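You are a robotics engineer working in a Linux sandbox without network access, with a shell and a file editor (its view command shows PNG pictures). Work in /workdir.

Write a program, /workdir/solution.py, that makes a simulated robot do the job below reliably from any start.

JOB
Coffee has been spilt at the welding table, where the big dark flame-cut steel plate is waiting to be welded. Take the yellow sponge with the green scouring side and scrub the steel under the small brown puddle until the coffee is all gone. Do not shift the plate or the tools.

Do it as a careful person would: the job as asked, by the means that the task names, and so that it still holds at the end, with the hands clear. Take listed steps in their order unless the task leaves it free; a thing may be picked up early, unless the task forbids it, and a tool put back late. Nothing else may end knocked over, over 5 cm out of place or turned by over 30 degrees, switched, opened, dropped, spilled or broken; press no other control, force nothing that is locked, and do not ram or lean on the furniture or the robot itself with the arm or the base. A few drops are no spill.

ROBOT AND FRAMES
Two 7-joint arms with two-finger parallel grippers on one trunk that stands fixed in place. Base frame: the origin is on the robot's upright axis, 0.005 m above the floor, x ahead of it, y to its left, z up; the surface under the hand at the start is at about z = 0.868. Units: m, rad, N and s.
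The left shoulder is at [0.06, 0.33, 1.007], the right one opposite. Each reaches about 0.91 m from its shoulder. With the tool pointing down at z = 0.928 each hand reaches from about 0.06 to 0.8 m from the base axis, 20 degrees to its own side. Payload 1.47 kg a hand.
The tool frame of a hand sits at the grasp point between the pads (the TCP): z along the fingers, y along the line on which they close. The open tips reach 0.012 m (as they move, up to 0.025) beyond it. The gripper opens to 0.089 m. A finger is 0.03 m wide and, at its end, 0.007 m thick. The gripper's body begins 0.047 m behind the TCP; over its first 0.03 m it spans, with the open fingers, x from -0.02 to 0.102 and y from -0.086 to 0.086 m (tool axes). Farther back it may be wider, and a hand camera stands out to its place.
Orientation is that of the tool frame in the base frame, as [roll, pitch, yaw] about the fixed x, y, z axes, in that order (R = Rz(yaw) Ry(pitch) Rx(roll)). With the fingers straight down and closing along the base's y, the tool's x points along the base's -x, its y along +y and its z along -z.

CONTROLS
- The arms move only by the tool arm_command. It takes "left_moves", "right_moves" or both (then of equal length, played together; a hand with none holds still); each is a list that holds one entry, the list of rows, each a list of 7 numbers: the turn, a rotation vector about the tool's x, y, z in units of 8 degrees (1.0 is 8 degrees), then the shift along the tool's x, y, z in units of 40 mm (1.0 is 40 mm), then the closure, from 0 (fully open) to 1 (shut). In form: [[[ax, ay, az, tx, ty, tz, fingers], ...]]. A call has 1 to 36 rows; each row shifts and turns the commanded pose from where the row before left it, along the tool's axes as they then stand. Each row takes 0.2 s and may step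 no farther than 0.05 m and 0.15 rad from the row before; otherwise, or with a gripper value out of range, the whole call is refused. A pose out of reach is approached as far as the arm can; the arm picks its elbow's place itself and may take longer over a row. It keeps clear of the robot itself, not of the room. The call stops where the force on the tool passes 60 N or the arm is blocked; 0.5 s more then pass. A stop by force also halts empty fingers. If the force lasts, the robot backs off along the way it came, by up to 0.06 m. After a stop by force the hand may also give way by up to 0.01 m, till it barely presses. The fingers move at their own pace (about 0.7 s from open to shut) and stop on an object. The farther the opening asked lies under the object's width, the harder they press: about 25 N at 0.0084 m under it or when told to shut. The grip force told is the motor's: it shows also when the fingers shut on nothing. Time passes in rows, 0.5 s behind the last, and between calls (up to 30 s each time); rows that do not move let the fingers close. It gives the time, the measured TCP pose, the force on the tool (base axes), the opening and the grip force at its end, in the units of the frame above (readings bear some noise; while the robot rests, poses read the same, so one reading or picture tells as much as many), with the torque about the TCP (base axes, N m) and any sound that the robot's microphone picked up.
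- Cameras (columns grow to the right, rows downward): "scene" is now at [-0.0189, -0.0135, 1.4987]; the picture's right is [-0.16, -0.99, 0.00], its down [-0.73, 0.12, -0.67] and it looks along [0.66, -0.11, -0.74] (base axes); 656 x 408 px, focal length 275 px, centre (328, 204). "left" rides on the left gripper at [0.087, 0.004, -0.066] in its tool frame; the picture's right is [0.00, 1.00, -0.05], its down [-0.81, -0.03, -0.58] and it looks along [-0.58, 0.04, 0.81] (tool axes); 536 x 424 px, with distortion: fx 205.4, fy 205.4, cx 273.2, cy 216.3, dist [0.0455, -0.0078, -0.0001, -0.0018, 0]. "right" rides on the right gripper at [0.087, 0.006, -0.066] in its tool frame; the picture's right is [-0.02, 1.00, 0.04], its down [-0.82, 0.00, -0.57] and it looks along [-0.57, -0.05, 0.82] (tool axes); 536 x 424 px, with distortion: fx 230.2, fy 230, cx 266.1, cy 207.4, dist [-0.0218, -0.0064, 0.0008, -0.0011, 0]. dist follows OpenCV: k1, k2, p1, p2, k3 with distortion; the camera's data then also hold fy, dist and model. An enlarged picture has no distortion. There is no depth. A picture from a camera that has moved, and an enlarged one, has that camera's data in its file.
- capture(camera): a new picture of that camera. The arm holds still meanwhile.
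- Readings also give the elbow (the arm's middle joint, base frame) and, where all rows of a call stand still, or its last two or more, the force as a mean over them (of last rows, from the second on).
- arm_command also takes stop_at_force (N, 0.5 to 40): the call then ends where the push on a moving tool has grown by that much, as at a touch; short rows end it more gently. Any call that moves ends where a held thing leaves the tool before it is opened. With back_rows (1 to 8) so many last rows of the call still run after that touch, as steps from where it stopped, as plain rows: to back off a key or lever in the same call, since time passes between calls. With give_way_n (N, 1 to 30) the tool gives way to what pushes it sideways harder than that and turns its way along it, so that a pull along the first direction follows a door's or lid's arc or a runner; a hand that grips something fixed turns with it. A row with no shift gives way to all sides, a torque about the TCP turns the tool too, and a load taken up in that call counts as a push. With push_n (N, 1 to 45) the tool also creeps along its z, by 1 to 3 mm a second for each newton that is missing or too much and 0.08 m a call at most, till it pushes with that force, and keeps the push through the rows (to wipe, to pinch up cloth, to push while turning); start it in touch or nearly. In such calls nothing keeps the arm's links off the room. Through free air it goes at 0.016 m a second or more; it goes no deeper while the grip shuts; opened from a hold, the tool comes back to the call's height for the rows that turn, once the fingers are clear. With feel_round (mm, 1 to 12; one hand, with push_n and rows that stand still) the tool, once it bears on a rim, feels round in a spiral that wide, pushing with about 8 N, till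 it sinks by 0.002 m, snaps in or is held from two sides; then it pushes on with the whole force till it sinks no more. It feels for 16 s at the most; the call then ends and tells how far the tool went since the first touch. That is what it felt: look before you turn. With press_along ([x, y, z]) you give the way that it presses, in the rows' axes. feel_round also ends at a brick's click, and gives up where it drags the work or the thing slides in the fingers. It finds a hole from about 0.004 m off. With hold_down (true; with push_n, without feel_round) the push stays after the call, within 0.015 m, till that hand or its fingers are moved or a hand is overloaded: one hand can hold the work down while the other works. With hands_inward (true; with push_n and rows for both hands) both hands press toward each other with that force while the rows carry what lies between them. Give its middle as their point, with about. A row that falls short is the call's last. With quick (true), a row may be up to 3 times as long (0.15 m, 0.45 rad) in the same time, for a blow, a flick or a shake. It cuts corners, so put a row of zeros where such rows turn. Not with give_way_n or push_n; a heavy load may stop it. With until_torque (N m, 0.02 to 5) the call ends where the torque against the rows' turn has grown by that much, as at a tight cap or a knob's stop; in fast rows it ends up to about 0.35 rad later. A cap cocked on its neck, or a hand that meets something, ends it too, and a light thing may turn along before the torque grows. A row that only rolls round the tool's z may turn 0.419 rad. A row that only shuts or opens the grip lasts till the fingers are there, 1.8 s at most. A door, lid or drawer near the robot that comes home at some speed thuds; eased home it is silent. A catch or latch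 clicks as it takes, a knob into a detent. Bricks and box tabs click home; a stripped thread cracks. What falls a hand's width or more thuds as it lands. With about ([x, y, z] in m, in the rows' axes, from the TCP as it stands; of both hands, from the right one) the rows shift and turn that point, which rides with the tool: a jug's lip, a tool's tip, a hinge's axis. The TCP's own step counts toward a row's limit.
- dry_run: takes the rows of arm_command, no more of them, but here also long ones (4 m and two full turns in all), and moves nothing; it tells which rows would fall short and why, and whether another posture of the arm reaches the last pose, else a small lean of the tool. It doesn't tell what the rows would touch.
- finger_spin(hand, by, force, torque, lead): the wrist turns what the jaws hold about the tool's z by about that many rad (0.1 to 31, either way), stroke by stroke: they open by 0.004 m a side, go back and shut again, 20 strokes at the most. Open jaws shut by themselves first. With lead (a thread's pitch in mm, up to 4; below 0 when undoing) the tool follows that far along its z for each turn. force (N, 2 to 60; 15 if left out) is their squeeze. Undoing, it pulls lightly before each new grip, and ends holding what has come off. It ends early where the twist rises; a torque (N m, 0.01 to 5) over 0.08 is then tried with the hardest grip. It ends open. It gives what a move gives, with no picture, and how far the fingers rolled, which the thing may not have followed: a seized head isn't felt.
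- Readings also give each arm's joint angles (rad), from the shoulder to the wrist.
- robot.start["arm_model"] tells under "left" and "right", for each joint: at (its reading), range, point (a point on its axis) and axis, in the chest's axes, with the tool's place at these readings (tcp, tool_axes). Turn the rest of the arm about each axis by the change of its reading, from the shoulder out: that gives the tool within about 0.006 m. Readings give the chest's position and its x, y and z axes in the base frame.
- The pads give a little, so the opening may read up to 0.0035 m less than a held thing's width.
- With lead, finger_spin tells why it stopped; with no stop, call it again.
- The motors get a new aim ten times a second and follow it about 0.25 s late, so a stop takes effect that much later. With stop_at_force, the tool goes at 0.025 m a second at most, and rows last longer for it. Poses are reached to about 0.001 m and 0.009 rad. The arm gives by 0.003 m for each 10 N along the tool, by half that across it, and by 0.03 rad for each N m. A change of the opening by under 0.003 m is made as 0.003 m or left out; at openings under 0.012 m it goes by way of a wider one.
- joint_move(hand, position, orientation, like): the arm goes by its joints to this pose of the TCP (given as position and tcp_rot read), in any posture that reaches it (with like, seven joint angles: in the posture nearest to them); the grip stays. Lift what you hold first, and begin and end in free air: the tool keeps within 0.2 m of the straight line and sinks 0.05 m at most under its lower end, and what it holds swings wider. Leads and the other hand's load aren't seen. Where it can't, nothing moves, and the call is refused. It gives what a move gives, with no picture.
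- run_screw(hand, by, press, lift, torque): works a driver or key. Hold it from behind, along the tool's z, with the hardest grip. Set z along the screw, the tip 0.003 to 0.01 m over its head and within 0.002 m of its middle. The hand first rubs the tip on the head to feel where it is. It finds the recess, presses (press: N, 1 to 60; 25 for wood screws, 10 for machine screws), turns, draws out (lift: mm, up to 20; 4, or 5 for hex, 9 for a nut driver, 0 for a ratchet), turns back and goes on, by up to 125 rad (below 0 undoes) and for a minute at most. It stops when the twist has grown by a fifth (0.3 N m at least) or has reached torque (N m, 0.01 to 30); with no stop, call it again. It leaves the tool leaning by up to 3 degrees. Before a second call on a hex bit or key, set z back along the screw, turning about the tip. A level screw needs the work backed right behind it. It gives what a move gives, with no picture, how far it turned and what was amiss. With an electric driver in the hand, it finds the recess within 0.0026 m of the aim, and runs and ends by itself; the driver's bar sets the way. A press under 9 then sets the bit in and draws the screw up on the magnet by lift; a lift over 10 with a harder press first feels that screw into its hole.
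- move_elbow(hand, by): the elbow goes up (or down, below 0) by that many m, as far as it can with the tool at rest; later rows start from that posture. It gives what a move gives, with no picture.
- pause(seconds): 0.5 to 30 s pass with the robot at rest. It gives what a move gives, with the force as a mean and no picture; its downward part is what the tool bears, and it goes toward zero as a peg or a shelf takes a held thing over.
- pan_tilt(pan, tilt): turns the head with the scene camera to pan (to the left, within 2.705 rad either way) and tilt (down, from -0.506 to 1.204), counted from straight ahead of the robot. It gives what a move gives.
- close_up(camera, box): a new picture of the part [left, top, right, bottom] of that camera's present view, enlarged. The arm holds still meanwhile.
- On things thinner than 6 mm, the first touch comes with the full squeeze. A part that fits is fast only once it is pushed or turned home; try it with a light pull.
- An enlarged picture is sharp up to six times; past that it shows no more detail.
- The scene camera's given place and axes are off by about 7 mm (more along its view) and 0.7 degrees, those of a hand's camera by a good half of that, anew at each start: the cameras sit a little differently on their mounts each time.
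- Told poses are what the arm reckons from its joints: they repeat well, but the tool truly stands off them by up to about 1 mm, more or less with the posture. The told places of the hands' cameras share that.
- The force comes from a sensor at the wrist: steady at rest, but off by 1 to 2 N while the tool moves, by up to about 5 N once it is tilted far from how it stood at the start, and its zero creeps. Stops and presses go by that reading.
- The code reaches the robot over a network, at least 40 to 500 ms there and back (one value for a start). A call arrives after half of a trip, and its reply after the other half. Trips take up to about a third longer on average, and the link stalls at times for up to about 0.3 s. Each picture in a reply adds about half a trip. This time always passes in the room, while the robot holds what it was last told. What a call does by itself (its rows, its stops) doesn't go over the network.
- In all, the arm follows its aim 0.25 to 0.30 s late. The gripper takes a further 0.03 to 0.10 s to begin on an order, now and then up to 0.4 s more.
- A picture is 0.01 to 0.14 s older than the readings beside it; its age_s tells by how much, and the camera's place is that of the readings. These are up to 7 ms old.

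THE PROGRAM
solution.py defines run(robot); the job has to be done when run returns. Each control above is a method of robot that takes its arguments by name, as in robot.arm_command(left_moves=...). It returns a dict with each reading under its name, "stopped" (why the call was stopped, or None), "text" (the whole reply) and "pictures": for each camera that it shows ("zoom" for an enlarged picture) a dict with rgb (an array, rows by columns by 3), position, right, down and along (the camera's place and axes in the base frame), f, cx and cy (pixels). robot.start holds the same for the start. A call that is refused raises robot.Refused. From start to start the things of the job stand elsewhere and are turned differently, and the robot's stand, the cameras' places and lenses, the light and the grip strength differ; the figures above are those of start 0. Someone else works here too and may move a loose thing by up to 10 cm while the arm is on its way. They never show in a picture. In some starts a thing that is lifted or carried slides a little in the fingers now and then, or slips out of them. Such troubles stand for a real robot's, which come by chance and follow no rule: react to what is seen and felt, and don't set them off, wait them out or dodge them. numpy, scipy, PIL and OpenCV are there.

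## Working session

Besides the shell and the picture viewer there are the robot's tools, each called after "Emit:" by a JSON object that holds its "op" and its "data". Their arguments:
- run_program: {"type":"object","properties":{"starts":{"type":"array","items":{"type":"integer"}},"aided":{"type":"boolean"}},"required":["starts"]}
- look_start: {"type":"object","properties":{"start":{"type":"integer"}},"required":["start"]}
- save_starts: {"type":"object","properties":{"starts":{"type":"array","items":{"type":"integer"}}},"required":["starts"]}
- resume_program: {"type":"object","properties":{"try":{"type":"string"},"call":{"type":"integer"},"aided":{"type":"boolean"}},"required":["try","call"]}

Start 0 reads:
t: 0.0
left_position: [0.3645, 0.1426, 1.126]
left_tcp_rot: [-3.142, 0.0, -3.141]
left_ft_force: [0.0, 0.0, 0.0]
left_wrist_torque: [0.0, 0.0, 0.0]
left_width: 0.0888
left_gripper_force: 0.1
left_joint angles: [1.19, -0.449, -0.471, 1.96, -0.199, 1.587, -2.386]
left_elbow: [0.051, 0.4178, 1.2911]
right_position: [0.3619, -0.1492, 1.1579]
right_tcp_rot: [3.141, 0.0, -3.141]
right_ft_force: [0.0, 0.0, 0.0]
right_wrist_torque: [0.0, 0.0, 0.0]
right_width: 0.0888
right_gripper_force: 0.1
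right_joint angles: [1.084, -0.419, -0.393, 1.859, -0.157, 1.67, -2.436]
right_elbow: [0.043, -0.4061, 1.294]
chest position: [-0.0001, -0.0002, 1.007]
chest axes: [[1.0, -0.0001, 0.0], [0.0001, 1.0, 0.0], [0.0, 0.0, 1.0]]
head pan, tilt: [-0.161, 0.84]
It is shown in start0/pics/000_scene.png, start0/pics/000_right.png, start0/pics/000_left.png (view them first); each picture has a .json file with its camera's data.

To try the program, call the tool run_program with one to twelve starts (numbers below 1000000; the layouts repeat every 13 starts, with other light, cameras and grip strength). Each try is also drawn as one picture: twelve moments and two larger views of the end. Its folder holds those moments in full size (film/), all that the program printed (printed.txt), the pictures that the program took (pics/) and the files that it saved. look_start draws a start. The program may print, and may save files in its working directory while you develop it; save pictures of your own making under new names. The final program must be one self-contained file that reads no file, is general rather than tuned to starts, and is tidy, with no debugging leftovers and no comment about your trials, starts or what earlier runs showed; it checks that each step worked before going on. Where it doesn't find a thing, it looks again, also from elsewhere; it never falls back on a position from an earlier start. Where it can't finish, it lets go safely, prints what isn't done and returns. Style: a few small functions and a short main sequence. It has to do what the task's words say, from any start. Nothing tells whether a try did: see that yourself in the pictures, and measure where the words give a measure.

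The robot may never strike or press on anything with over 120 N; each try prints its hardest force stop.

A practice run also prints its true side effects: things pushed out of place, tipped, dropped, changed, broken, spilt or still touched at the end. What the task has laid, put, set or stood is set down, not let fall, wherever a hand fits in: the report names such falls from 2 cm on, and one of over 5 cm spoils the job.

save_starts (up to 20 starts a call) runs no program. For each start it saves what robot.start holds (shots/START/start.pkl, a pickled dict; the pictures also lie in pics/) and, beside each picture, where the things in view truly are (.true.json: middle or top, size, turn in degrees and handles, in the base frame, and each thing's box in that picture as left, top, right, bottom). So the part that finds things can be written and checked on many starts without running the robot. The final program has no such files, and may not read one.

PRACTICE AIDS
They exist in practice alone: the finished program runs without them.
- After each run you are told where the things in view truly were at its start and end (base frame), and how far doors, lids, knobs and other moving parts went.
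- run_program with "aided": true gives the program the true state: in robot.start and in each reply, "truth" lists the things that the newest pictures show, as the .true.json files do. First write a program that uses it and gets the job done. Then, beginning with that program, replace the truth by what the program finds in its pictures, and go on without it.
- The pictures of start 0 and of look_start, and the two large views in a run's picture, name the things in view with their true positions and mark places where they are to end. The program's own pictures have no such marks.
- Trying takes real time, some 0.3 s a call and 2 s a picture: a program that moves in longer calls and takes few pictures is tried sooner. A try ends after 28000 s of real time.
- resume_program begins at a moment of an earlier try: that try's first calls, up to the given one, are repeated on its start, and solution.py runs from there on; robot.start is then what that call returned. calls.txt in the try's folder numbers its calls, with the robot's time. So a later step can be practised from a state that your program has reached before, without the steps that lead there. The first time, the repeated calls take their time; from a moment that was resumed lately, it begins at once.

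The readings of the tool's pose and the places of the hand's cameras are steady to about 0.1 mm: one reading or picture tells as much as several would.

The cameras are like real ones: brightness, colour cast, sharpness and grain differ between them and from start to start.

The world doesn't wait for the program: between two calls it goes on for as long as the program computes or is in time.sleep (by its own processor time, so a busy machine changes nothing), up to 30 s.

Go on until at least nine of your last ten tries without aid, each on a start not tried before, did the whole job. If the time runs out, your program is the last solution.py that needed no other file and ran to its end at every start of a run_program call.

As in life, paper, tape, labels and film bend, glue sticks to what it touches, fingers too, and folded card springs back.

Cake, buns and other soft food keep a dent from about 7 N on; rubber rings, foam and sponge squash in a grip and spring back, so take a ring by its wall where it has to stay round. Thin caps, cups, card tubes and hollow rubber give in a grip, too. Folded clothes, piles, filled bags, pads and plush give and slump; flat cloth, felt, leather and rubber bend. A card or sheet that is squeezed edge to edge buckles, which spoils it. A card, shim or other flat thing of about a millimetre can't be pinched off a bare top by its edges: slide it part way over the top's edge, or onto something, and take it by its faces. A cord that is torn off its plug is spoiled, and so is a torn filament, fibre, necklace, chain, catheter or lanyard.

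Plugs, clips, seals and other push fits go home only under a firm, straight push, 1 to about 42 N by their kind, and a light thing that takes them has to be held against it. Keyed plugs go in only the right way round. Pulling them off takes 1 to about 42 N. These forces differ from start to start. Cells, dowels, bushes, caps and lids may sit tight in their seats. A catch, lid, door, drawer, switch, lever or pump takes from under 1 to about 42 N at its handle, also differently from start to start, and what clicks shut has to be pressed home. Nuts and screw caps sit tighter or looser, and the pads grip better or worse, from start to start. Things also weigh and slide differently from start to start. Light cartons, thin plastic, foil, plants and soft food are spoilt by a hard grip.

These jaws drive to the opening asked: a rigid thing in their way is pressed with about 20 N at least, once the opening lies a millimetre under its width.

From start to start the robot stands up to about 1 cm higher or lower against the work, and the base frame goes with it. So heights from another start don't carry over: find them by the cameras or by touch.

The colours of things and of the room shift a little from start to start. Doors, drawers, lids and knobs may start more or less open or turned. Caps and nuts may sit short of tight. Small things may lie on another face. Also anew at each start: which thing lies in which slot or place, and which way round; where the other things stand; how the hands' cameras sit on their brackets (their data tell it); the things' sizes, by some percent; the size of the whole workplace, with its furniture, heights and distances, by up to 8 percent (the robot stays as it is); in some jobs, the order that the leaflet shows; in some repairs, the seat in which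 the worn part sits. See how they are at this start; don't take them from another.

```bash
cd /workdir; ls -laR . | head -50; cat start0/pics/*.json; nproc; python3 -c "import cv2, scipy, numpy; print(cv2.__version__, scipy.__version__, numpy.__version__)"
```

```text
.:
total 16
drwxr-xr-x  4 agent agent 4096 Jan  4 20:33 .
drwxr-xr-x 22 root  root  4096 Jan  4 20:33 ..
drwxr-xr-x  2 agent agent 4096 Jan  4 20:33 pics
drwxr-xr-x  3 agent agent 4096 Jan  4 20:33 start0

./pics:
total 8
drwxr-xr-x 2 agent agent 4096 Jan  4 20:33 .
drwxr-xr-x 4 agent agent 4096 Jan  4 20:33 ..

./start0:
total 12
drwxr-xr-x 3 agent agent 4096 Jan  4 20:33 .
drwxr-xr-x 4 agent agent 4096 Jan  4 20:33 ..
drwxr-xr-x 2 agent agent 4096 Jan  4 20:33 pics

./start0/pics:
total 996
drwxr-xr-x 2 agent agent   4096 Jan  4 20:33 .
drwxr-xr-x 3 agent agent   4096 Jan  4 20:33 ..
-rw-r--r-- 1 agent agent    278 Jan  1  1970 000_left.json
-rw-r--r-- 1 agent agent 308595 Jan  1  1970 000_left.png
-rw-r--r-- 1 agent agent    279 Jan  1  1970 000_right.json
-rw-r--r-- 1 agent agent 314445 Jan  1  1970 000_right.png
-rw-r--r-- 1 agent agent    200 Jan  1  1970 000_scene.json
-rw-r--r-- 1 agent agent 370322 Jan  1  1970 000_scene.png
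{"position": [0.2783, 0.1469, 1.1922], "right": [0.0007, 0.9988, 0.0492], "down": [0.8112, -0.0294, 0.5841], "along": [0.5848, 0.0395, -0.8103], "f": 205.4, "cx": 273.2, "cy": 216.3, "fy": 205.4, "dist": [0.0455, -0.0078, -0.0001, -0.0018, 0], "model": "radial", "age_s": 0.033}{"position": [0.2742, -0.1439, 1.2227], "right": [0.0231, 0.9988, -0.0424], "down": [0.8198, 0.0054, 0.5726], "along": [0.5722, -0.048, -0.8188], "f": 230.2, "cx": 266.1, "cy": 207.4, "fy": 230.0, "dist": [-0.0218, -0.0064, 0.0008, -0.0011, 0], "model": "radial", "age_s": 0.027}{"position": [-0.0189, -0.0135, 1.4987], "right": [-0.1602, -0.9871, 0.0], "down": [-0.7344, 0.1192, -0.6681], "along": [0.6595, -0.107, -0.7441], "f": 275.4, "cx": 328.0, "cy": 204.0, "age_s": 0.049}2
4.12.0 1.16.1 2.3.5
```

View /workdir/start0/pics/000_scene.png

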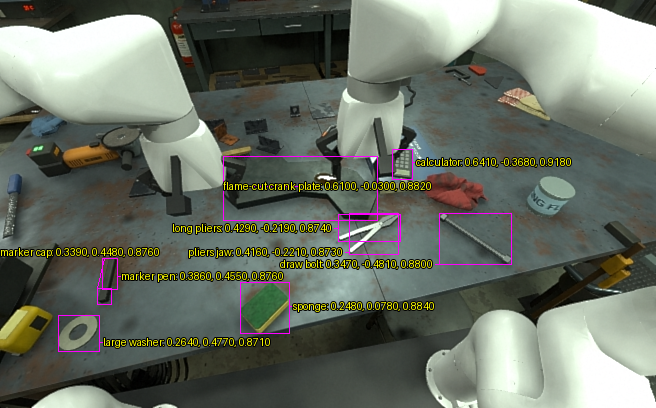

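View /workdir/start0/pics/000_right.png

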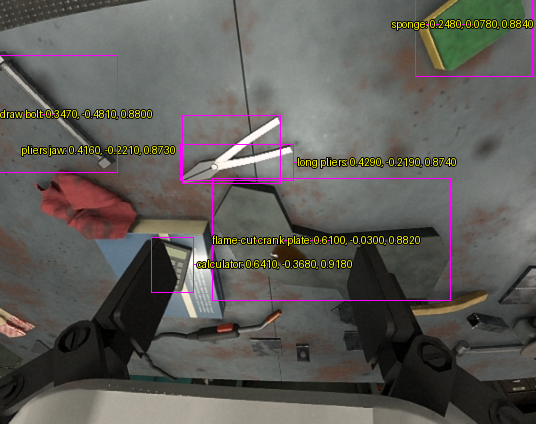

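View /workdir/start0/pics/000_left.png

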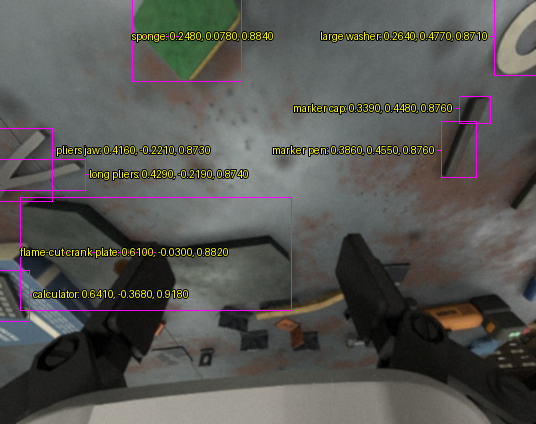

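Emit:
{"op": "save_starts", "data": {"starts": [0,1,2,3,4,5,6,7,8,9,10,11,12,13,14,15,16,17,18,19]}}

```text
shots/0: start.pkl, pics/000_scene.true.json, pics/000_right.true.json, pics/000_left.true.json
shots/1: start.pkl, pics/000_scene.true.json, pics/000_right.true.json, pics/000_left.true.json
shots/2: start.pkl, pics/000_scene.true.json, pics/000_right.true.json, pics/000_left.true.json
shots/3: start.pkl, pics/000_scene.true.json, pics/000_right.true.json, pics/000_left.true.json
shots/4: start.pkl, pics/000_scene.true.json, pics/000_right.true.json, pics/000_left.true.json
shots/5: start.pkl, pics/000_scene.true.json, pics/000_right.true.json, pics/000_left.true.json
shots/6: start.pkl, pics/000_scene.true.json, pics/000_right.true.json, pics/000_left.true.json
shots/7: start.pkl, pics/000_scene.true.json, pics/000_right.true.json, pics/000_left.true.json
shots/8: start.pkl, pics/000_scene.true.json, pics/000_right.true.json, pics/000_left.true.json
shots/9: start.pkl, pics/000_scene.true.json, pics/000_right.true.json, pics/000_left.true.json
shots/10: start.pkl, pics/000_scene.true.json, pics/000_right.true.json, pics/000_left.true.json
shots/11: start.pkl, pics/000_scene.true.json, pics/000_right.true.json, pics/000_left.true.json
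shots/12: start.pkl, pics/000_scene.true.json, pics/000_right.true.json, pics/000_left.true.json
shots/13: start.pkl, pics/000_scene.true.json, pics/000_right.true.json, pics/000_left.true.json
shots/14: start.pkl, pics/000_scene.true.json, pics/000_right.true.json, pics/000_left.true.json
shots/15: start.pkl, pics/000_scene.true.json, pics/000_right.true.json, pics/000_left.true.json
shots/16: start.pkl, pics/000_scene.true.json, pics/000_right.true.json, pics/000_left.true.json
shots/17: start.pkl, pics/000_scene.true.json, pics/000_right.true.json, pics/000_left.true.json
shots/18: start.pkl, pics/000_scene.true.json, pics/000_right.true.json, pics/000_left.true.json
shots/19: start.pkl, pics/000_scene.true.json, pics/000_right.true.json, pics/000_left.true.json
```

```bash
cd /workdir; ls -R shots/0 pics | head -30; cat shots/0/pics/000_scene.true.json; echo; python3 -c "
import pickle
d=pickle.load(open('shots/0/start.pkl','rb'))
for k,v in d.items():
    if k=='pictures':
        for c,p in v.items(): print(c,{a:(b if a!='rgb' else b.shape) for a,b in p.items()})
    else: print(k,repr(v))
"
```

```text
pics:

shots/0:
pics
start.pkl

shots/0/pics:
000_left.json
000_left.png
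000_left.true.json
000_right.json
000_right.png
000_right.true.json
000_scene.json
000_scene.png
000_scene.true.json
{"time_s": 0.0, "things": [{"name": "sponge", "centre": [0.248, 0.078, 0.884], "corners": [[0.253, 0.026, 0.896], [0.298, 0.063, 0.871], [0.243, 0.13, 0.871], [0.198, 0.093, 0.871]], "top_z": 0.899, "box": [240, 282, 289, 333]}, {"name": "pliers jaw", "centre": [0.416, -0.221, 0.873], "moves": "turns", "axis": [0.0, 0.0, 1.0], "pivot": [0.435, -0.248, 0.873], "now": -0.0, "shut_open": [0.0, 28.0], "box": [349, 213, 398, 254]}, {"name": "long pliers", "centre": [0.429, -0.219, 0.874], "size": [0.194, 0.045, 0.011], "yaw": -66.0, "tilt": 0, "foot_top_z": [0.868, 0.879], "box": [338, 214, 400, 241]}, {"name": "marker cap", "centre": [0.339, 0.448, 0.876], "size": [0.016, 0.016, 0.029], "yaw": -172.0, "tilt": 90, "foot_top_z": [0.868, 0.884], "box": [97, 288, 111, 304]}, {"name": "marker pen", "centre": [0.386, 0.455, 0.876], "size": [0.016, 0.016, 0.11], "yaw": -172.0, "tilt": 90, "foot_top_z": [0.868, 0.884], "box": [102, 258, 117, 289]}, {"name": "flame-cut crank plate", "centre": [0.61, -0.03, 0.882], "size": [0.32, 0.456, 0.027], "yaw": -176.0, "tilt": 0, "foot_top_z": [0.868, 0.895], "box": [223, 156, 377, 220]}, {"name": "draw bolt", "centre": [0.347, -0.481, 0.88], "size": [0.024, 0.028, 0.199], "yaw": 107.0, "tilt": 90, "foot_top_z": [0.868, 0.892], "box": [439, 213, 511, 264]}, {"name": "calculator", "centre": [0.641, -0.368, 0.918], "size": [0.146, 0.078, 0.013], "yaw": 159.0, "tilt": 0, "foot_top_z": [0.912, 0.925], "box": [392, 149, 412, 179]}, {"name": "large washer", "centre": [0.264, 0.477, 0.871], "size": [0.072, 0.072, 0.005], "yaw": 144.0, "tilt": 0, "foot_top_z": [0.868, 0.873], "box": [58, 315, 99, 351]}]}
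stopped None
text 't: 0.0\nleft_position: [0.3645, 0.1426, 1.126]\nleft_tcp_rot: [-3.142, 0.0, -3.141]\nleft_ft_force: [0.0, 0.0, 0.0]\nleft_wrist_torque: [0.0, 0.0, 0.0]\nleft_width: 0.0888\nleft_gripper_force: 0.1\nleft_joint angles: [1.19, -0.449, -0.471, 1.96, -0.199, 1.587, -2.386]\nleft_elbow: [0.051, 0.4178, 1.2911]\nright_position: [0.3619, -0.1492, 1.1579]\nright_tcp_rot: [3.141, 0.0, -3.141]\nright_ft_force: [0.0, 0.0, 0.0]\nright_wrist_torque: [0.0, 0.0, 0.0]\nright_width: 0.0888\nright_gripper_force: 0.1\nright_joint angles: [1.084, -0.419, -0.393, 1.859, -0.157, 1.67, -2.436]\nright_elbow: [0.043, -0.4061, 1.294]\nchest position: [-0.0001, -0.0002, 1.007]\nchest axes: [[1.0, -0.0001, 0.0], [0.0001, 1.0, 0.0], [0.0, 0.0, 1.0]]\nhead pan, tilt: [-0.161, 0.84]'
t 0.0
left_position [0.3645, 0.1426, 1.126]
left_tcp_rot [-3.142, 0.0, -3.141]
left_ft_force [0.0, 0.0, 0.0]
left_wrist_torque [0.0, 0.0, 0.0]
left_width 0.0888
left_gripper_force 0.1
left_joint angles [1.19, -0.449, -0.471, 1.96, -0.199, 1.587, -2.386]
left_elbow [0.051, 0.4178, 1.2911]
right_position [0.3619, -0.1492, 1.1579]
right_tcp_rot [3.141, 0.0, -3.141]
right_ft_force [0.0, 0.0, 0.0]
right_wrist_torque [0.0, 0.0, 0.0]
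right_width 0.0888
right_gripper_force 0.1
right_joint angles [1.084, -0.419, -0.393, 1.859, -0.157, 1.67, -2.436]
right_elbow [0.043, -0.4061, 1.294]
chest position [-0.0001, -0.0002, 1.007]
chest axes [[1.0, -0.0001, 0.0], [0.0001, 1.0, 0.0], [0.0, 0.0, 1.0]]
head pan, tilt [-0.161, 0.84]
scene {'position': array([-0.0189, -0.0135,  1.4987]), 'right': array([-0.1602, -0.9871,  0.    ]), 'down': array([-0.7344,  0.1192, -0.6681]), 'along': array([ 0.6595, -0.107 , -0.7441]), 'f': 275.4, 'cx': 328.0, 'cy': 204.0, 'age_s': 0.049, 'rgb': (408, 656, 3)}
right {'position': array([ 0.2742, -0.1439,  1.2227]), 'right': array([ 0.0231,  0.9988, -0.0424]), 'down': array([0.8198, 0.0054, 0.5726]), 'along': array([ 0.5722, -0.048 , -0.8188]), 'f': 230.2, 'cx': 266.1, 'cy': 207.4, 'fy': 230.0, 'dist': array([-0.0218, -0.0064,  0.0008, -0.0011,  0.    ]), 'model': 'radial', 'age_s': 0.027, 'rgb': (424, 536, 3)}
left {'position': array([0.2783, 0.1469, 1.1922]), 'right': array([7.000e-04, 9.988e-01, 4.920e-02]), 'down': array([ 0.8112, -0.0294,  0.5841]), 'along': array([ 0.5848,  0.0395, -0.8103]), 'f': 205.4, 'cx': 273.2, 'cy': 216.3, 'fy': 205.4, 'dist': array([ 0.0455, -0.0078, -0.0001, -0.0018,  0.    ]), 'model': 'radial', 'age_s': 0.033, 'rgb': (424, 536, 3)}
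arm_model {'left': {'at': [1.18962, -0.44872, -0.47141, 1.95931, -0.19862, 1.58738, -2.38621], 'range': [[-3.05433, 3.05433], [-2.02458, 2.05949], [-3.05433, 3.05433], [-0.05236, 3.15905], [-3.05433, 3.05433], [-1.65806, 3.10669], [-3.05433, 3.05433]], 'point': [[0.06, 0.33, 0.0], [0.06, 0.33, 0.0], [0.0127, 0.448, 0.264], [0.0505, 0.4177, 0.2843], [0.3093, 0.1948, 0.3659], [0.3093, 0.1948, 0.3659], [0.3646, 0.1427, 0.2689]], 'axis': [[0.0, 0.0, -1.0], [0.9282, 0.372, 0.0], [0.1614, -0.4027, -0.901], [0.6748, 0.7112, -0.197], [-0.7276, 0.6858, -0.0164], [0.6859, 0.7277, 0.0003], [-0.0002, -0.0003, 1.0]], 'slides': [False, False, False, False, False, False, False], 'tcp': [0.3647, 0.1428, 0.1191], 'tool_axes': [[-1.0, 0.0003, -0.0002], [0.0003, 1.0, 0.0003], [0.0002, 0.0003, -1.0]]}, 'right': {'at': [1.08298, -0.4187, -0.39235, 1.8593, -0.15638, 1.67098, -2.43578], 'range': [[-3.05433, 3.05433], [-2.02458, 2.05949], [-3.05433, 3.05433], [-0.05236, 3.15905], [-3.05433, 3.05433], [-1.65806, 3.10669], [-3.05433, 3.05433]], 'point': [[0.06, -0.33, 0.0], [0.06, -0.33, 0.0], [0.0042, -0.4352, 0.2677], [0.0427, -0.4055, 0.2874], [0.3041, -0.1987, 0.3979], [0.3041, -0.1987, 0.3979], [0.3619, -0.1493, 0.3009]], 'axis': [[0.0, 0.0, 1.0], [-0.8834, 0.4686, 0.0], [-0.1905, -0.3592, 0.9136], [-0.6525, 0.7417, 0.1555], [0.7573, 0.6453, 0.1002], [-0.6486, 0.7611, 0.0006], [-0.0002, 0.0006, -1.0]], 'slides': [False, False, False, False, False, False, False], 'tcp': [0.3619, -0.1492, 0.1511], 'tool_axes': [[-1.0, 0.0001, 0.0002], [0.0001, 1.0, 0.0006], [-0.0002, 0.0006, -1.0]]}}
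```

```bash
cd /workdir; cat > summ.py <<'E'
import pickle, json, sys, numpy as np, cv2
ims=[]
for s in range(20):
    d=pickle.load(open(f'shots/{s}/start.pkl','rb'))
    th={}
    for c in ['scene','left','right']:
        for t in json.load(open(f'shots/{s}/pics/000_{c}.true.json'))['things']: th[t['name']]=t
    print(s,d['head pan, tilt'],d['left_position'],d['right_position'], d['chest position'])
    for n,t in th.items():
        if 'sponge' in n or 'plate' in n or 'coff' in n or 'pud' in n: print('   ',{k:v for k,v in t.items() if k!='box'})
    print('   ',list(th))
    im=d['pictures']['scene']['rgb'][:,:,::-1].copy()
    cv2.putText(im,str(s),(5,25),0,0.9,(0,255,255),2)
    ims.append(im)
for k in range(0,18,6):
    cv2.imwrite(f'/tmp/m{k}.png',np.vstack([np.hstack(ims[k+i:k+i+2]) for i in (0,2,4)]))
E
python3 summ.py
```

```text
0 [-0.161, 0.84] [0.3645, 0.1426, 1.126] [0.3619, -0.1492, 1.1579] [-0.0001, -0.0002, 1.007]
    {'name': 'sponge', 'centre': [0.248, 0.078, 0.884], 'corners': [[0.253, 0.026, 0.896], [0.298, 0.063, 0.871], [0.243, 0.13, 0.871], [0.198, 0.093, 0.871]], 'top_z': 0.899}
    {'name': 'flame-cut crank plate', 'centre': [0.61, -0.03, 0.882], 'size': [0.32, 0.456, 0.027], 'yaw': -176.0, 'tilt': 0, 'foot_top_z': [0.868, 0.895]}
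    ['sponge', 'pliers jaw', 'long pliers', 'marker cap', 'marker pen', 'flame-cut crank plate', 'draw bolt', 'calculator', 'large washer']
1 [0.188, 0.602] [0.3487, 0.6075, 1.2367] [0.3668, -0.1382, 1.247] [-0.0, 0.0, 1.007]
    {'name': 'sponge', 'centre': [0.748, 0.253, 0.949], 'corners': [[0.716, 0.207, 0.95], [0.802, 0.241, 0.962], [0.779, 0.299, 0.935], [0.694, 0.265, 0.935]], 'top_z': 0.965}
    ['sponge', 'large washer', 'tape measure', 'pliers jaw', 'long pliers']
2 [0.918, 0.613] [0.292, 0.447, 1.1948] [0.3177, 0.0429, 1.1637] [-0.0, 0.0, 1.007]
    {'name': 'sponge', 'centre': [0.353, 0.669, 0.991], 'corners': [[0.362, 0.611, 0.991], [0.409, 0.655, 0.977], [0.343, 0.726, 0.977], [0.296, 0.682, 0.977]], 'top_z': 1.007}
    ['sponge', 'pliers jaw', 'long pliers']
3 [-0.208, 0.728] [0.3557, 0.1639, 1.1671] [0.3775, -0.1019, 1.1541] [-0.0001, -0.0001, 1.0069]
    {'name': 'sponge', 'centre': [0.445, 0.106, 0.899], 'corners': [[0.412, 0.065, 0.9], [0.471, 0.06, 0.886], [0.478, 0.148, 0.886], [0.42, 0.152, 0.886]], 'top_z': 0.914}
    {'name': 'flame-cut crank plate', 'centre': [0.659, 0.025, 0.897], 'size': [0.322, 0.459, 0.027], 'yaw': 175.0, 'tilt': 0, 'foot_top_z': [0.883, 0.911]}
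    ['sponge', 'pliers jaw', 'long pliers', 'draw bolt', 'calculator', 'flame-cut crank plate', 'draw bolt nut', 'shop rag']
4 [-0.37, 0.497] [0.3154, -0.0568, 1.1469] [0.2594, -0.2933, 1.2142] [-0.0001, 0.0001, 1.0072]
    {'name': 'sponge', 'centre': [0.64, -0.281, 0.974], 'corners': [[0.588, -0.305, 0.988], [0.643, -0.338, 0.96], [0.692, -0.256, 0.96], [0.638, -0.223, 0.96]], 'top_z': 0.991}
    ['sponge', 'pliers jaw', 'long pliers']
5 [-1.384, 0.726] [0.3201, -0.0251, 1.1622] [0.1864, -0.71, 1.185] [-0.0001, 0.0001, 1.007]
    {'name': 'sponge', 'centre': [0.487, -0.818, 0.965], 'corners': [[0.453, -0.773, 0.966], [0.458, -0.867, 0.979], [0.521, -0.864, 0.951], [0.516, -0.769, 0.951]], 'top_z': 0.982}
    {'name': 'flame-cut crank plate', 'centre': [0.144, -0.915, 0.963], 'size': [0.348, 0.496, 0.03], 'yaw': 91.0, 'tilt': 0, 'foot_top_z': [0.948, 0.978]}
    ['sponge', 'pliers jaw', 'long pliers', 'flame-cut crank plate']
6 [-0.503, 0.805] [0.3445, 0.4024, 1.2164] [0.3697, -0.384, 1.2294] [0.0001, -0.0001, 1.0069]
    {'name': 'sponge', 'centre': [0.689, -0.157, 0.968], 'corners': [[0.648, -0.197, 0.954], [0.71, -0.21, 0.969], [0.73, -0.118, 0.981], [0.669, -0.104, 0.954]], 'top_z': 0.984}
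    ['sponge', 'pliers jaw', 'long pliers']
7 [-0.468, 0.469] [0.445, 0.4413, 1.199] [0.3711, -0.5105, 1.2229] [0.0003, 0.0001, 1.0071]
    {'name': 'sponge', 'centre': [0.813, -0.098, 0.957], 'corners': [[0.771, -0.136, 0.958], [0.832, -0.151, 0.943], [0.855, -0.059, 0.943], [0.794, -0.044, 0.943]], 'top_z': 0.973}
    ['sponge', 'pliers jaw', 'long pliers', 'draw bolt', 'calculator']
8 [-0.166, 0.599] [0.3607, 0.1526, 1.2102] [0.3667, -0.1376, 1.1413] [-0.0001, -0.0001, 1.007]
    {'name': 'sponge', 'centre': [0.517, 0.141, 0.946], 'corners': [[0.55, 0.097, 0.933], [0.57, 0.155, 0.947], [0.483, 0.185, 0.959], [0.463, 0.127, 0.933]], 'top_z': 0.962}
    ['sponge', 'pliers jaw', 'long pliers', 'draw bolt']
9 [-0.613, 0.698] [0.3912, -0.0173, 1.1641] [0.3494, -0.5035, 1.188] [-0.0001, 0.0, 1.007]
    {'name': 'sponge', 'centre': [0.811, -0.326, 0.991], 'corners': [[0.79, -0.38, 0.977], [0.87, -0.324, 0.977], [0.832, -0.271, 0.992], [0.753, -0.327, 1.005]], 'top_z': 1.008}
    {'name': 'flame-cut crank plate', 'centre': [0.614, -0.705, 0.989], 'size': [0.356, 0.507, 0.03], 'yaw': 135.0, 'tilt': 0, 'foot_top_z': [0.974, 1.004]}
    ['sponge', 'pliers jaw', 'long pliers', 'flame-cut crank plate', 'large washer']
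10 [-0.014, 0.965] [0.3754, 0.1112, 1.0978] [0.333, -0.2052, 1.1658] [-0.0001, -0.0002, 1.0069]
    {'name': 'sponge', 'centre': [0.233, 0.057, 0.868], 'corners': [[0.191, 0.029, 0.856], [0.275, 0.029, 0.856], [0.275, 0.085, 0.856], [0.191, 0.086, 0.868]], 'top_z': 0.883}
    {'name': 'flame-cut crank plate', 'centre': [0.554, -0.093, 0.866], 'size': [0.311, 0.442, 0.026], 'yaw': 179.0, 'tilt': 0, 'foot_top_z': [0.853, 0.879]}
    ['sponge', 'pliers jaw', 'long pliers', 'large washer', 'flame-cut crank plate', 'marker pen', 'marker cap', 'calculator', 'draw bolt', 'steel wire brush', 'tape measure']
11 [-0.504, 0.782] [0.343, 0.4081, 1.1713] [0.3499, -0.3556, 1.2089] [0.0, -0.0001, 1.0069]
    {'name': 'sponge', 'centre': [0.9, -0.139, 0.948], 'corners': [[0.865, -0.183, 0.935], [0.954, -0.155, 0.935], [0.934, -0.095, 0.935], [0.846, -0.124, 0.949]], 'top_z': 0.965}
    ['sponge', 'pliers jaw', 'long pliers']
12 [0.194, 1.152] [0.3183, 0.0372, 1.1444] [0.3488, -0.3044, 1.1141] [0.0001, -0.0001, 1.0069]
    {'name': 'sponge', 'centre': [0.344, -0.044, 0.844], 'corners': [[0.382, -0.078, 0.855], [0.389, -0.023, 0.831], [0.307, -0.011, 0.831], [0.299, -0.066, 0.844]], 'top_z': 0.858}
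    {'name': 'flame-cut crank plate', 'centre': [0.579, -0.079, 0.842], 'size': [0.306, 0.435, 0.026], 'yaw': -178.0, 'tilt': 0, 'foot_top_z': [0.829, 0.855]}
    ['sponge', 'pliers jaw', 'long pliers', 'draw bolt', 'calculator', 'draw bolt nut', 'shop rag', 'stock catalog', 'flame-cut crank plate']
13 [0.209, 0.998] [0.3591, 0.1563, 1.1538] [0.3644, -0.1436, 1.1521] [0.0002, -0.0001, 1.0068]
    {'name': 'sponge', 'centre': [0.248, 0.078, 0.884], 'corners': [[0.253, 0.026, 0.896], [0.298, 0.063, 0.871], [0.243, 0.13, 0.871], [0.198, 0.093, 0.871]], 'top_z': 0.899}
    {'name': 'flame-cut crank plate', 'centre': [0.61, -0.03, 0.882], 'size': [0.32, 0.456, 0.027], 'yaw': -176.0, 'tilt': 0, 'foot_top_z': [0.868, 0.895]}
    ['sponge', 'pliers jaw', 'long pliers', 'flame-cut crank plate', 'marker cap', 'marker pen', 'calculator', 'draw bolt', 'large washer']
14 [0.22, 0.49] [0.3483, 0.6077, 1.1802] [0.3526, -0.1698, 1.225] [0.0001, 0.0001, 1.0069]
    {'name': 'sponge', 'centre': [0.748, 0.253, 0.949], 'corners': [[0.716, 0.207, 0.95], [0.802, 0.241, 0.962], [0.779, 0.299, 0.935], [0.694, 0.265, 0.935]], 'top_z': 0.965}
    ['sponge', 'large washer', 'tape measure', 'pliers jaw', 'long pliers', 'vice jaw']
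15 [0.878, 0.733] [0.3337, 0.424, 1.2784] [0.3195, 0.0288, 1.1642] [0.0, 0.0001, 1.0069]
    {'name': 'sponge', 'centre': [0.352, 0.669, 0.991], 'corners': [[0.361, 0.611, 0.991], [0.409, 0.655, 0.977], [0.343, 0.726, 0.977], [0.296, 0.682, 0.977]], 'top_z': 1.007}
    ['sponge', 'pliers jaw', 'long pliers']
16 [0.393, 0.908] [0.3691, 0.13, 1.1352] [0.3578, -0.16, 1.1041] [-0.0001, 0.0001, 1.007]
    {'name': 'sponge', 'centre': [0.445, 0.106, 0.899], 'corners': [[0.412, 0.065, 0.9], [0.471, 0.06, 0.886], [0.478, 0.148, 0.886], [0.42, 0.152, 0.886]], 'top_z': 0.914}
    {'name': 'flame-cut crank plate', 'centre': [0.659, 0.025, 0.897], 'size': [0.322, 0.459, 0.027], 'yaw': 175.0, 'tilt': 0, 'foot_top_z': [0.883, 0.911]}
    ['sponge', 'pliers jaw', 'long pliers', 'draw bolt', 'draw bolt nut', 'calculator', 'shop rag', 'flame-cut crank plate', 'stock catalog']
17 [-0.401, 0.728] [0.3187, -0.0326, 1.1471] [0.2983, -0.4432, 1.1812] [-0.0001, 0.0, 1.007]
    {'name': 'sponge', 'centre': [0.64, -0.28, 0.974], 'corners': [[0.588, -0.305, 0.988], [0.643, -0.338, 0.96], [0.692, -0.256, 0.96], [0.638, -0.223, 0.96]], 'top_z': 0.991}
    ['sponge', 'pliers jaw', 'long pliers', 'draw bolt']
18 [-1.152, 0.346] [0.3916, -0.0097, 1.1739] [0.1853, -0.7105, 1.1868] [0.0, -0.0001, 1.0071]
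    {'name': 'sponge', 'centre': [0.487, -0.818, 0.965], 'corners': [[0.453, -0.773, 0.966], [0.458, -0.867, 0.979], [0.521, -0.864, 0.951], [0.516, -0.769, 0.951]], 'top_z': 0.982}
    {'name': 'flame-cut crank plate', 'centre': [0.144, -0.915, 0.963], 'size': [0.348, 0.496, 0.03], 'yaw': 91.0, 'tilt': 0, 'foot_top_z': [0.948, 0.978]}
    ['sponge', 'pliers jaw', 'long pliers', 'flame-cut crank plate']
19 [-0.654, 0.557] [0.3446, 0.4024, 1.1758] [0.3692, -0.4365, 1.1611] [0.0001, -0.0001, 1.0071]
    {'name': 'sponge', 'centre': [0.689, -0.157, 0.968], 'corners': [[0.648, -0.197, 0.954], [0.71, -0.21, 0.969], [0.73, -0.118, 0.981], [0.669, -0.104, 0.954]], 'top_z': 0.984}
    {'name': 'flame-cut crank plate', 'centre': [0.683, -0.623, 0.965], 'size': [0.348, 0.496, 0.03], 'yaw': 142.0, 'tilt': 0, 'foot_top_z': [0.951, 0.98]}
    ['sponge', 'pliers jaw', 'long pliers', 'flame-cut crank plate']
```

View /tmp/m0.png

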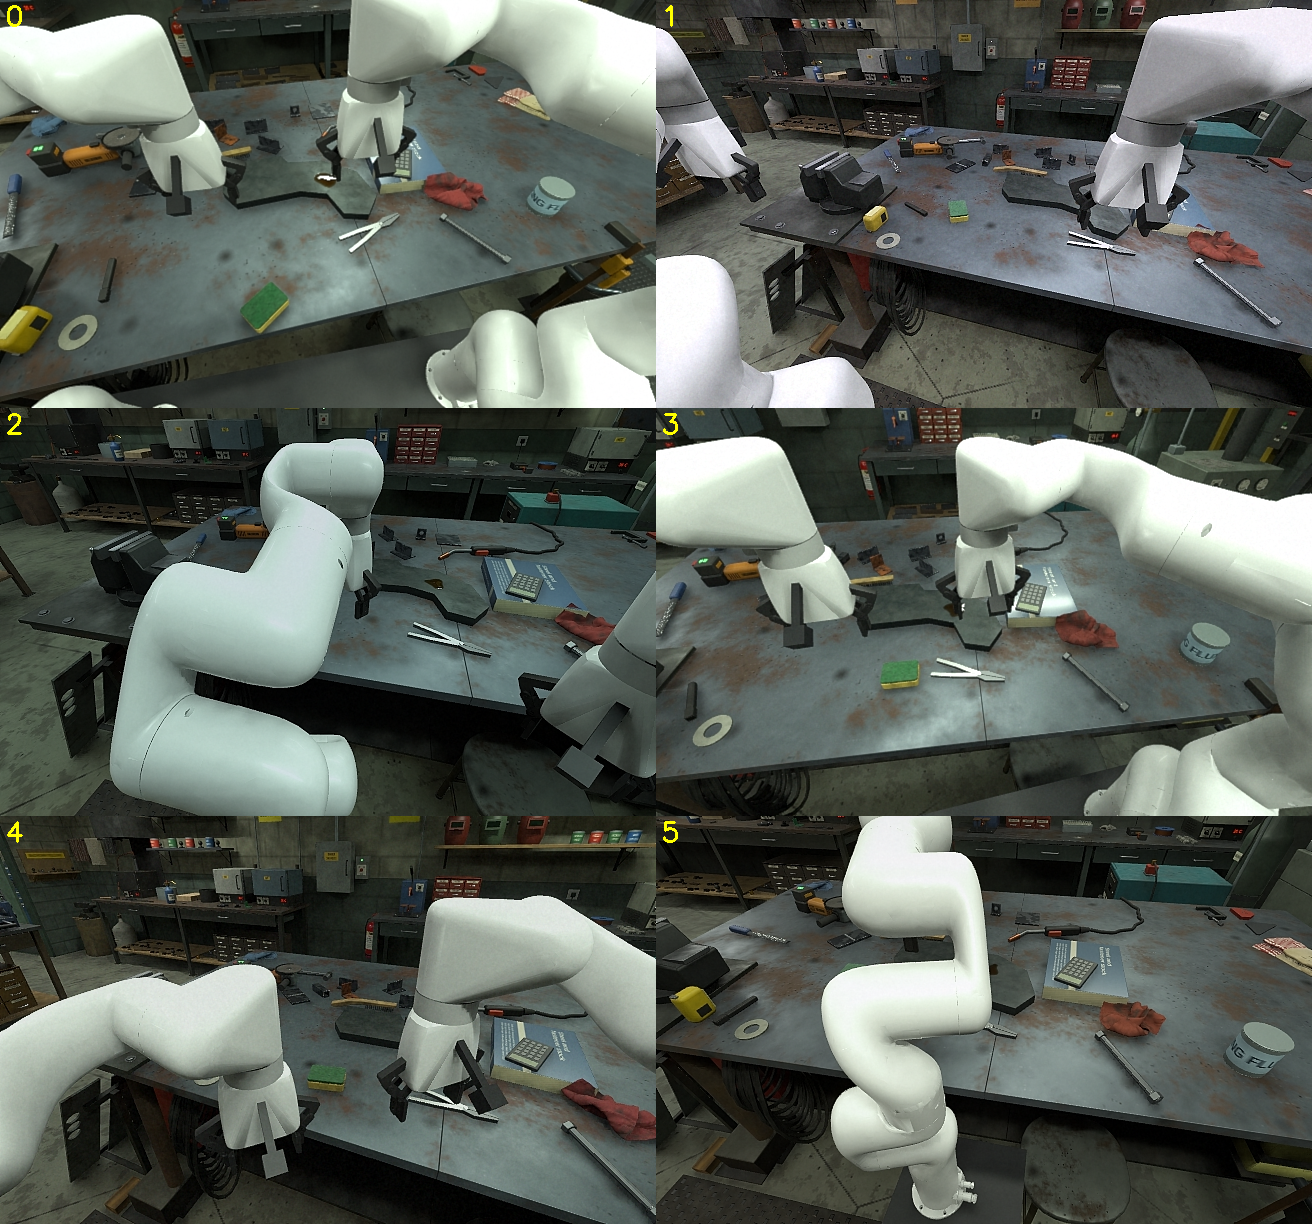

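View /tmp/m6.png

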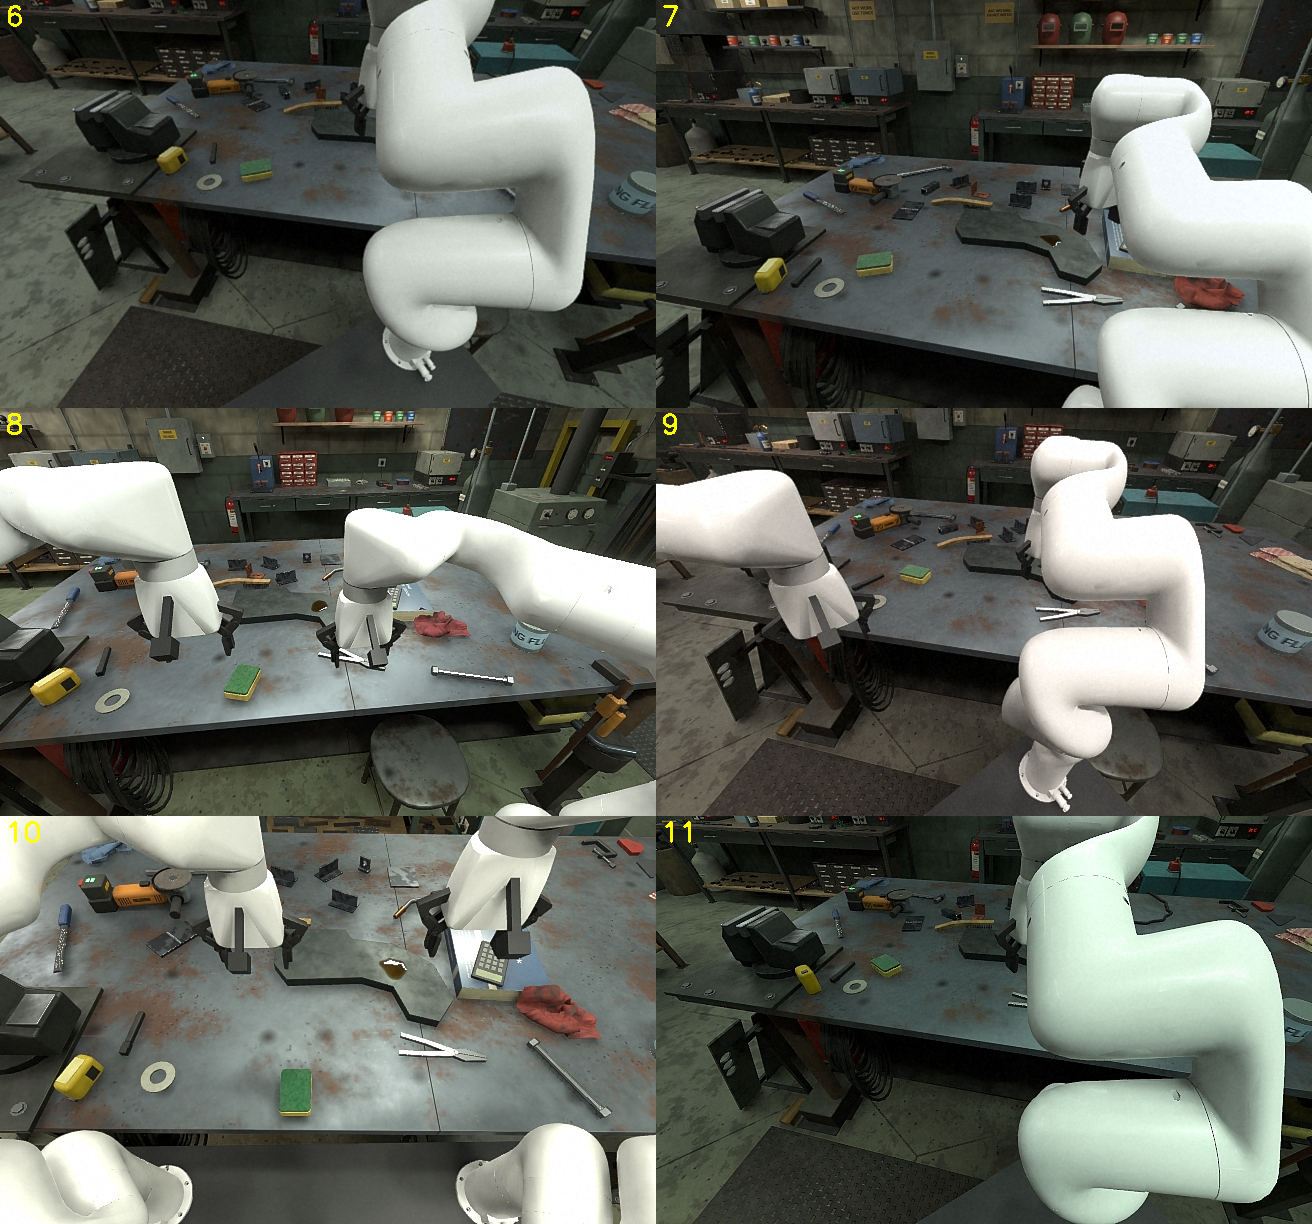

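```bash
cd /workdir; cat > summ2.py <<'E'
import pickle, json, sys, numpy as np, cv2
ims=[]
for s in range(13):
    d=pickle.load(open(f'shots/{s}/start.pkl','rb'))
    print(s, d['left_tcp_rot'], d['right_tcp_rot'], d['left_joint angles'], d['right_joint angles'], [ (round(p['f']),p['rgb'].shape[:2]) for p in d['pictures'].values()])
    print('   ', d['arm_model']['left']['point'][0], d['arm_model']['right']['point'][0])
    for c in ('left','right'):
        im=d['pictures'][c]['rgb'][:,:,::-1].copy()
        im=cv2.resize(im,(402,318),interpolation=cv2.INTER_AREA)
        cv2.putText(im,str(s)+c,(5,25),0,0.9,(0,255,255),2)
        ims.append(im)
ims=ims[2:]
for k in range(0,24,12):
    cv2.imwrite(f'/tmp/h{k}.png',np.vstack([np.hstack(ims[k+i:k+i+4]) for i in (0,4,8)]))
E
python3 summ2.py
```

```text
0 [-3.142, 0.0, -3.141] [3.141, 0.0, -3.141] [1.19, -0.449, -0.471, 1.96, -0.199, 1.587, -2.386] [1.084, -0.419, -0.393, 1.859, -0.157, 1.67, -2.436] [(275, (408, 656)), (230, (424, 536)), (205, (424, 536))]
    [0.06, 0.33, 0.0] [0.06, -0.33, 0.0]
1 [-3.142, 0.0, -3.141] [3.142, 0.0, 3.138] [-0.471, -0.105, -0.262, 1.356, -0.028, 1.885, 2.4] [1.037, -0.229, -0.368, 1.433, -0.087, 1.922, -2.492] [(251, (408, 656)), (249, (424, 536)), (222, (424, 536))]
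    [0.06, 0.33, 0.0] [0.06, -0.33, 0.0]
2 [-3.141, 0.0, -3.141] [-3.142, 0.0, -3.141] [-0.911, -0.644, 0.237, 1.915, 0.148, 1.855, 2.463] [0.881, -0.031, 0.082, 1.51, 0.002, 1.663, -2.178] [(292, (408, 656)), (209, (424, 536)), (216, (424, 536))]
    [0.06, 0.33, 0.0] [0.06, -0.33, 0.0]
3 [-3.142, 0.0, 3.141] [3.142, 0.0, 3.138] [1.253, -0.492, -0.501, 1.852, -0.232, 1.726, -2.374] [0.766, -0.255, -0.117, 1.766, -0.03, 1.628, -2.487] [(279, (408, 656)), (249, (424, 536)), (207, (424, 536))]
    [0.06, 0.33, 0.0] [0.06, -0.33, 0.0]
4 [3.141, 0.0, -3.141] [3.142, 0.0, 3.14] [0.684, -0.014, 0.3, 1.538, 0.003, 1.616, -2.157] [1.124, -0.869, -0.346, 1.899, -0.298, 2.061, -2.389] [(310, (408, 656)), (208, (424, 536)), (195, (424, 536))]
    [0.06, 0.33, 0.0] [0.06, -0.33, 0.0]
5 [-3.14, 0.002, -3.14] [3.141, 0.0, -3.142] [0.84, -0.082, 0.094, 1.569, 0.007, 1.651, -2.208] [-1.197, -0.187, -0.044, 1.609, -0.009, 1.719, 1.899] [(300, (408, 656)), (201, (424, 536)), (214, (424, 536))]
    [0.06, 0.33, 0.0] [0.06, -0.33, 0.0]
6 [-3.141, 0.0, 3.14] [3.14, 0.002, 3.141] [1.494, -0.993, -0.62, 1.676, -0.67, 2.241, -2.478] [-1.243, -0.562, 0.609, 1.635, 0.339, 1.962, 2.566] [(252, (408, 656)), (235, (424, 536)), (208, (424, 536))]
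    [0.06, 0.33, 0.0] [0.06, -0.33, 0.0]
7 [3.14, 0.002, 3.141] [3.141, -0.002, 3.141] [-1.583, -0.382, 0.962, 1.536, 0.319, 1.817, 2.567] [-1.154, -0.305, 0.464, 1.56, 0.14, 1.855, 2.471] [(312, (408, 656)), (204, (424, 536)), (234, (424, 536))]
    [0.06, 0.33, 0.0] [0.06, -0.33, 0.0]
8 [3.141, 0.0, -3.141] [3.141, 0.0, 3.142] [1.164, -0.368, -0.445, 1.651, -0.161, 1.822, -2.436] [1.058, -0.394, -0.374, 1.895, -0.14, 1.614, -2.436] [(271, (408, 656)), (208, (424, 536)), (205, (424, 536))]
    [0.06, 0.33, 0.0] [0.06, -0.33, 0.0]
9 [-3.141, 0.0, -3.142] [-3.142, -0.002, 3.142] [0.805, 0.068, 0.005, 1.391, 0.0, 1.682, -2.332] [-1.166, -0.442, 0.426, 1.777, 0.18, 1.77, 2.4] [(248, (408, 656)), (208, (424, 536)), (262, (424, 536))]
    [0.06, 0.33, 0.0] [0.06, -0.33, 0.0]
10 [3.142, 0.0, 3.141] [-3.14, 0.0, -3.14] [0.846, -0.321, -0.197, 1.984, -0.063, 1.473, -2.475] [1.176, -0.628, -0.447, 1.946, -0.264, 1.77, -2.389] [(330, (408, 656)), (233, (424, 536)), (224, (424, 536))]
    [0.06, 0.33, 0.0] [0.06, -0.33, 0.0]
11 [-3.142, 0.0, 3.141] [-3.142, 0.005, 3.14] [1.393, -1.077, -0.641, 1.866, -0.674, 2.14, -2.494] [-1.15, -0.686, 0.55, 1.78, 0.367, 1.943, 2.576] [(271, (408, 656)), (228, (424, 536)), (192, (424, 536))]
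    [0.06, 0.33, 0.0] [0.06, -0.33, 0.0]
12 [-3.142, 0.0, -3.14] [3.14, 0.0, -3.142] [0.764, -0.264, 0.068, 1.805, 0.017, 1.6, -2.311] [1.065, -0.817, -0.567, 2.142, -0.407, 1.717, -2.552] [(254, (408, 656)), (221, (424, 536)), (222, (424, 536))]
    [0.06, 0.33, 0.0] [0.06, -0.33, 0.0]
```

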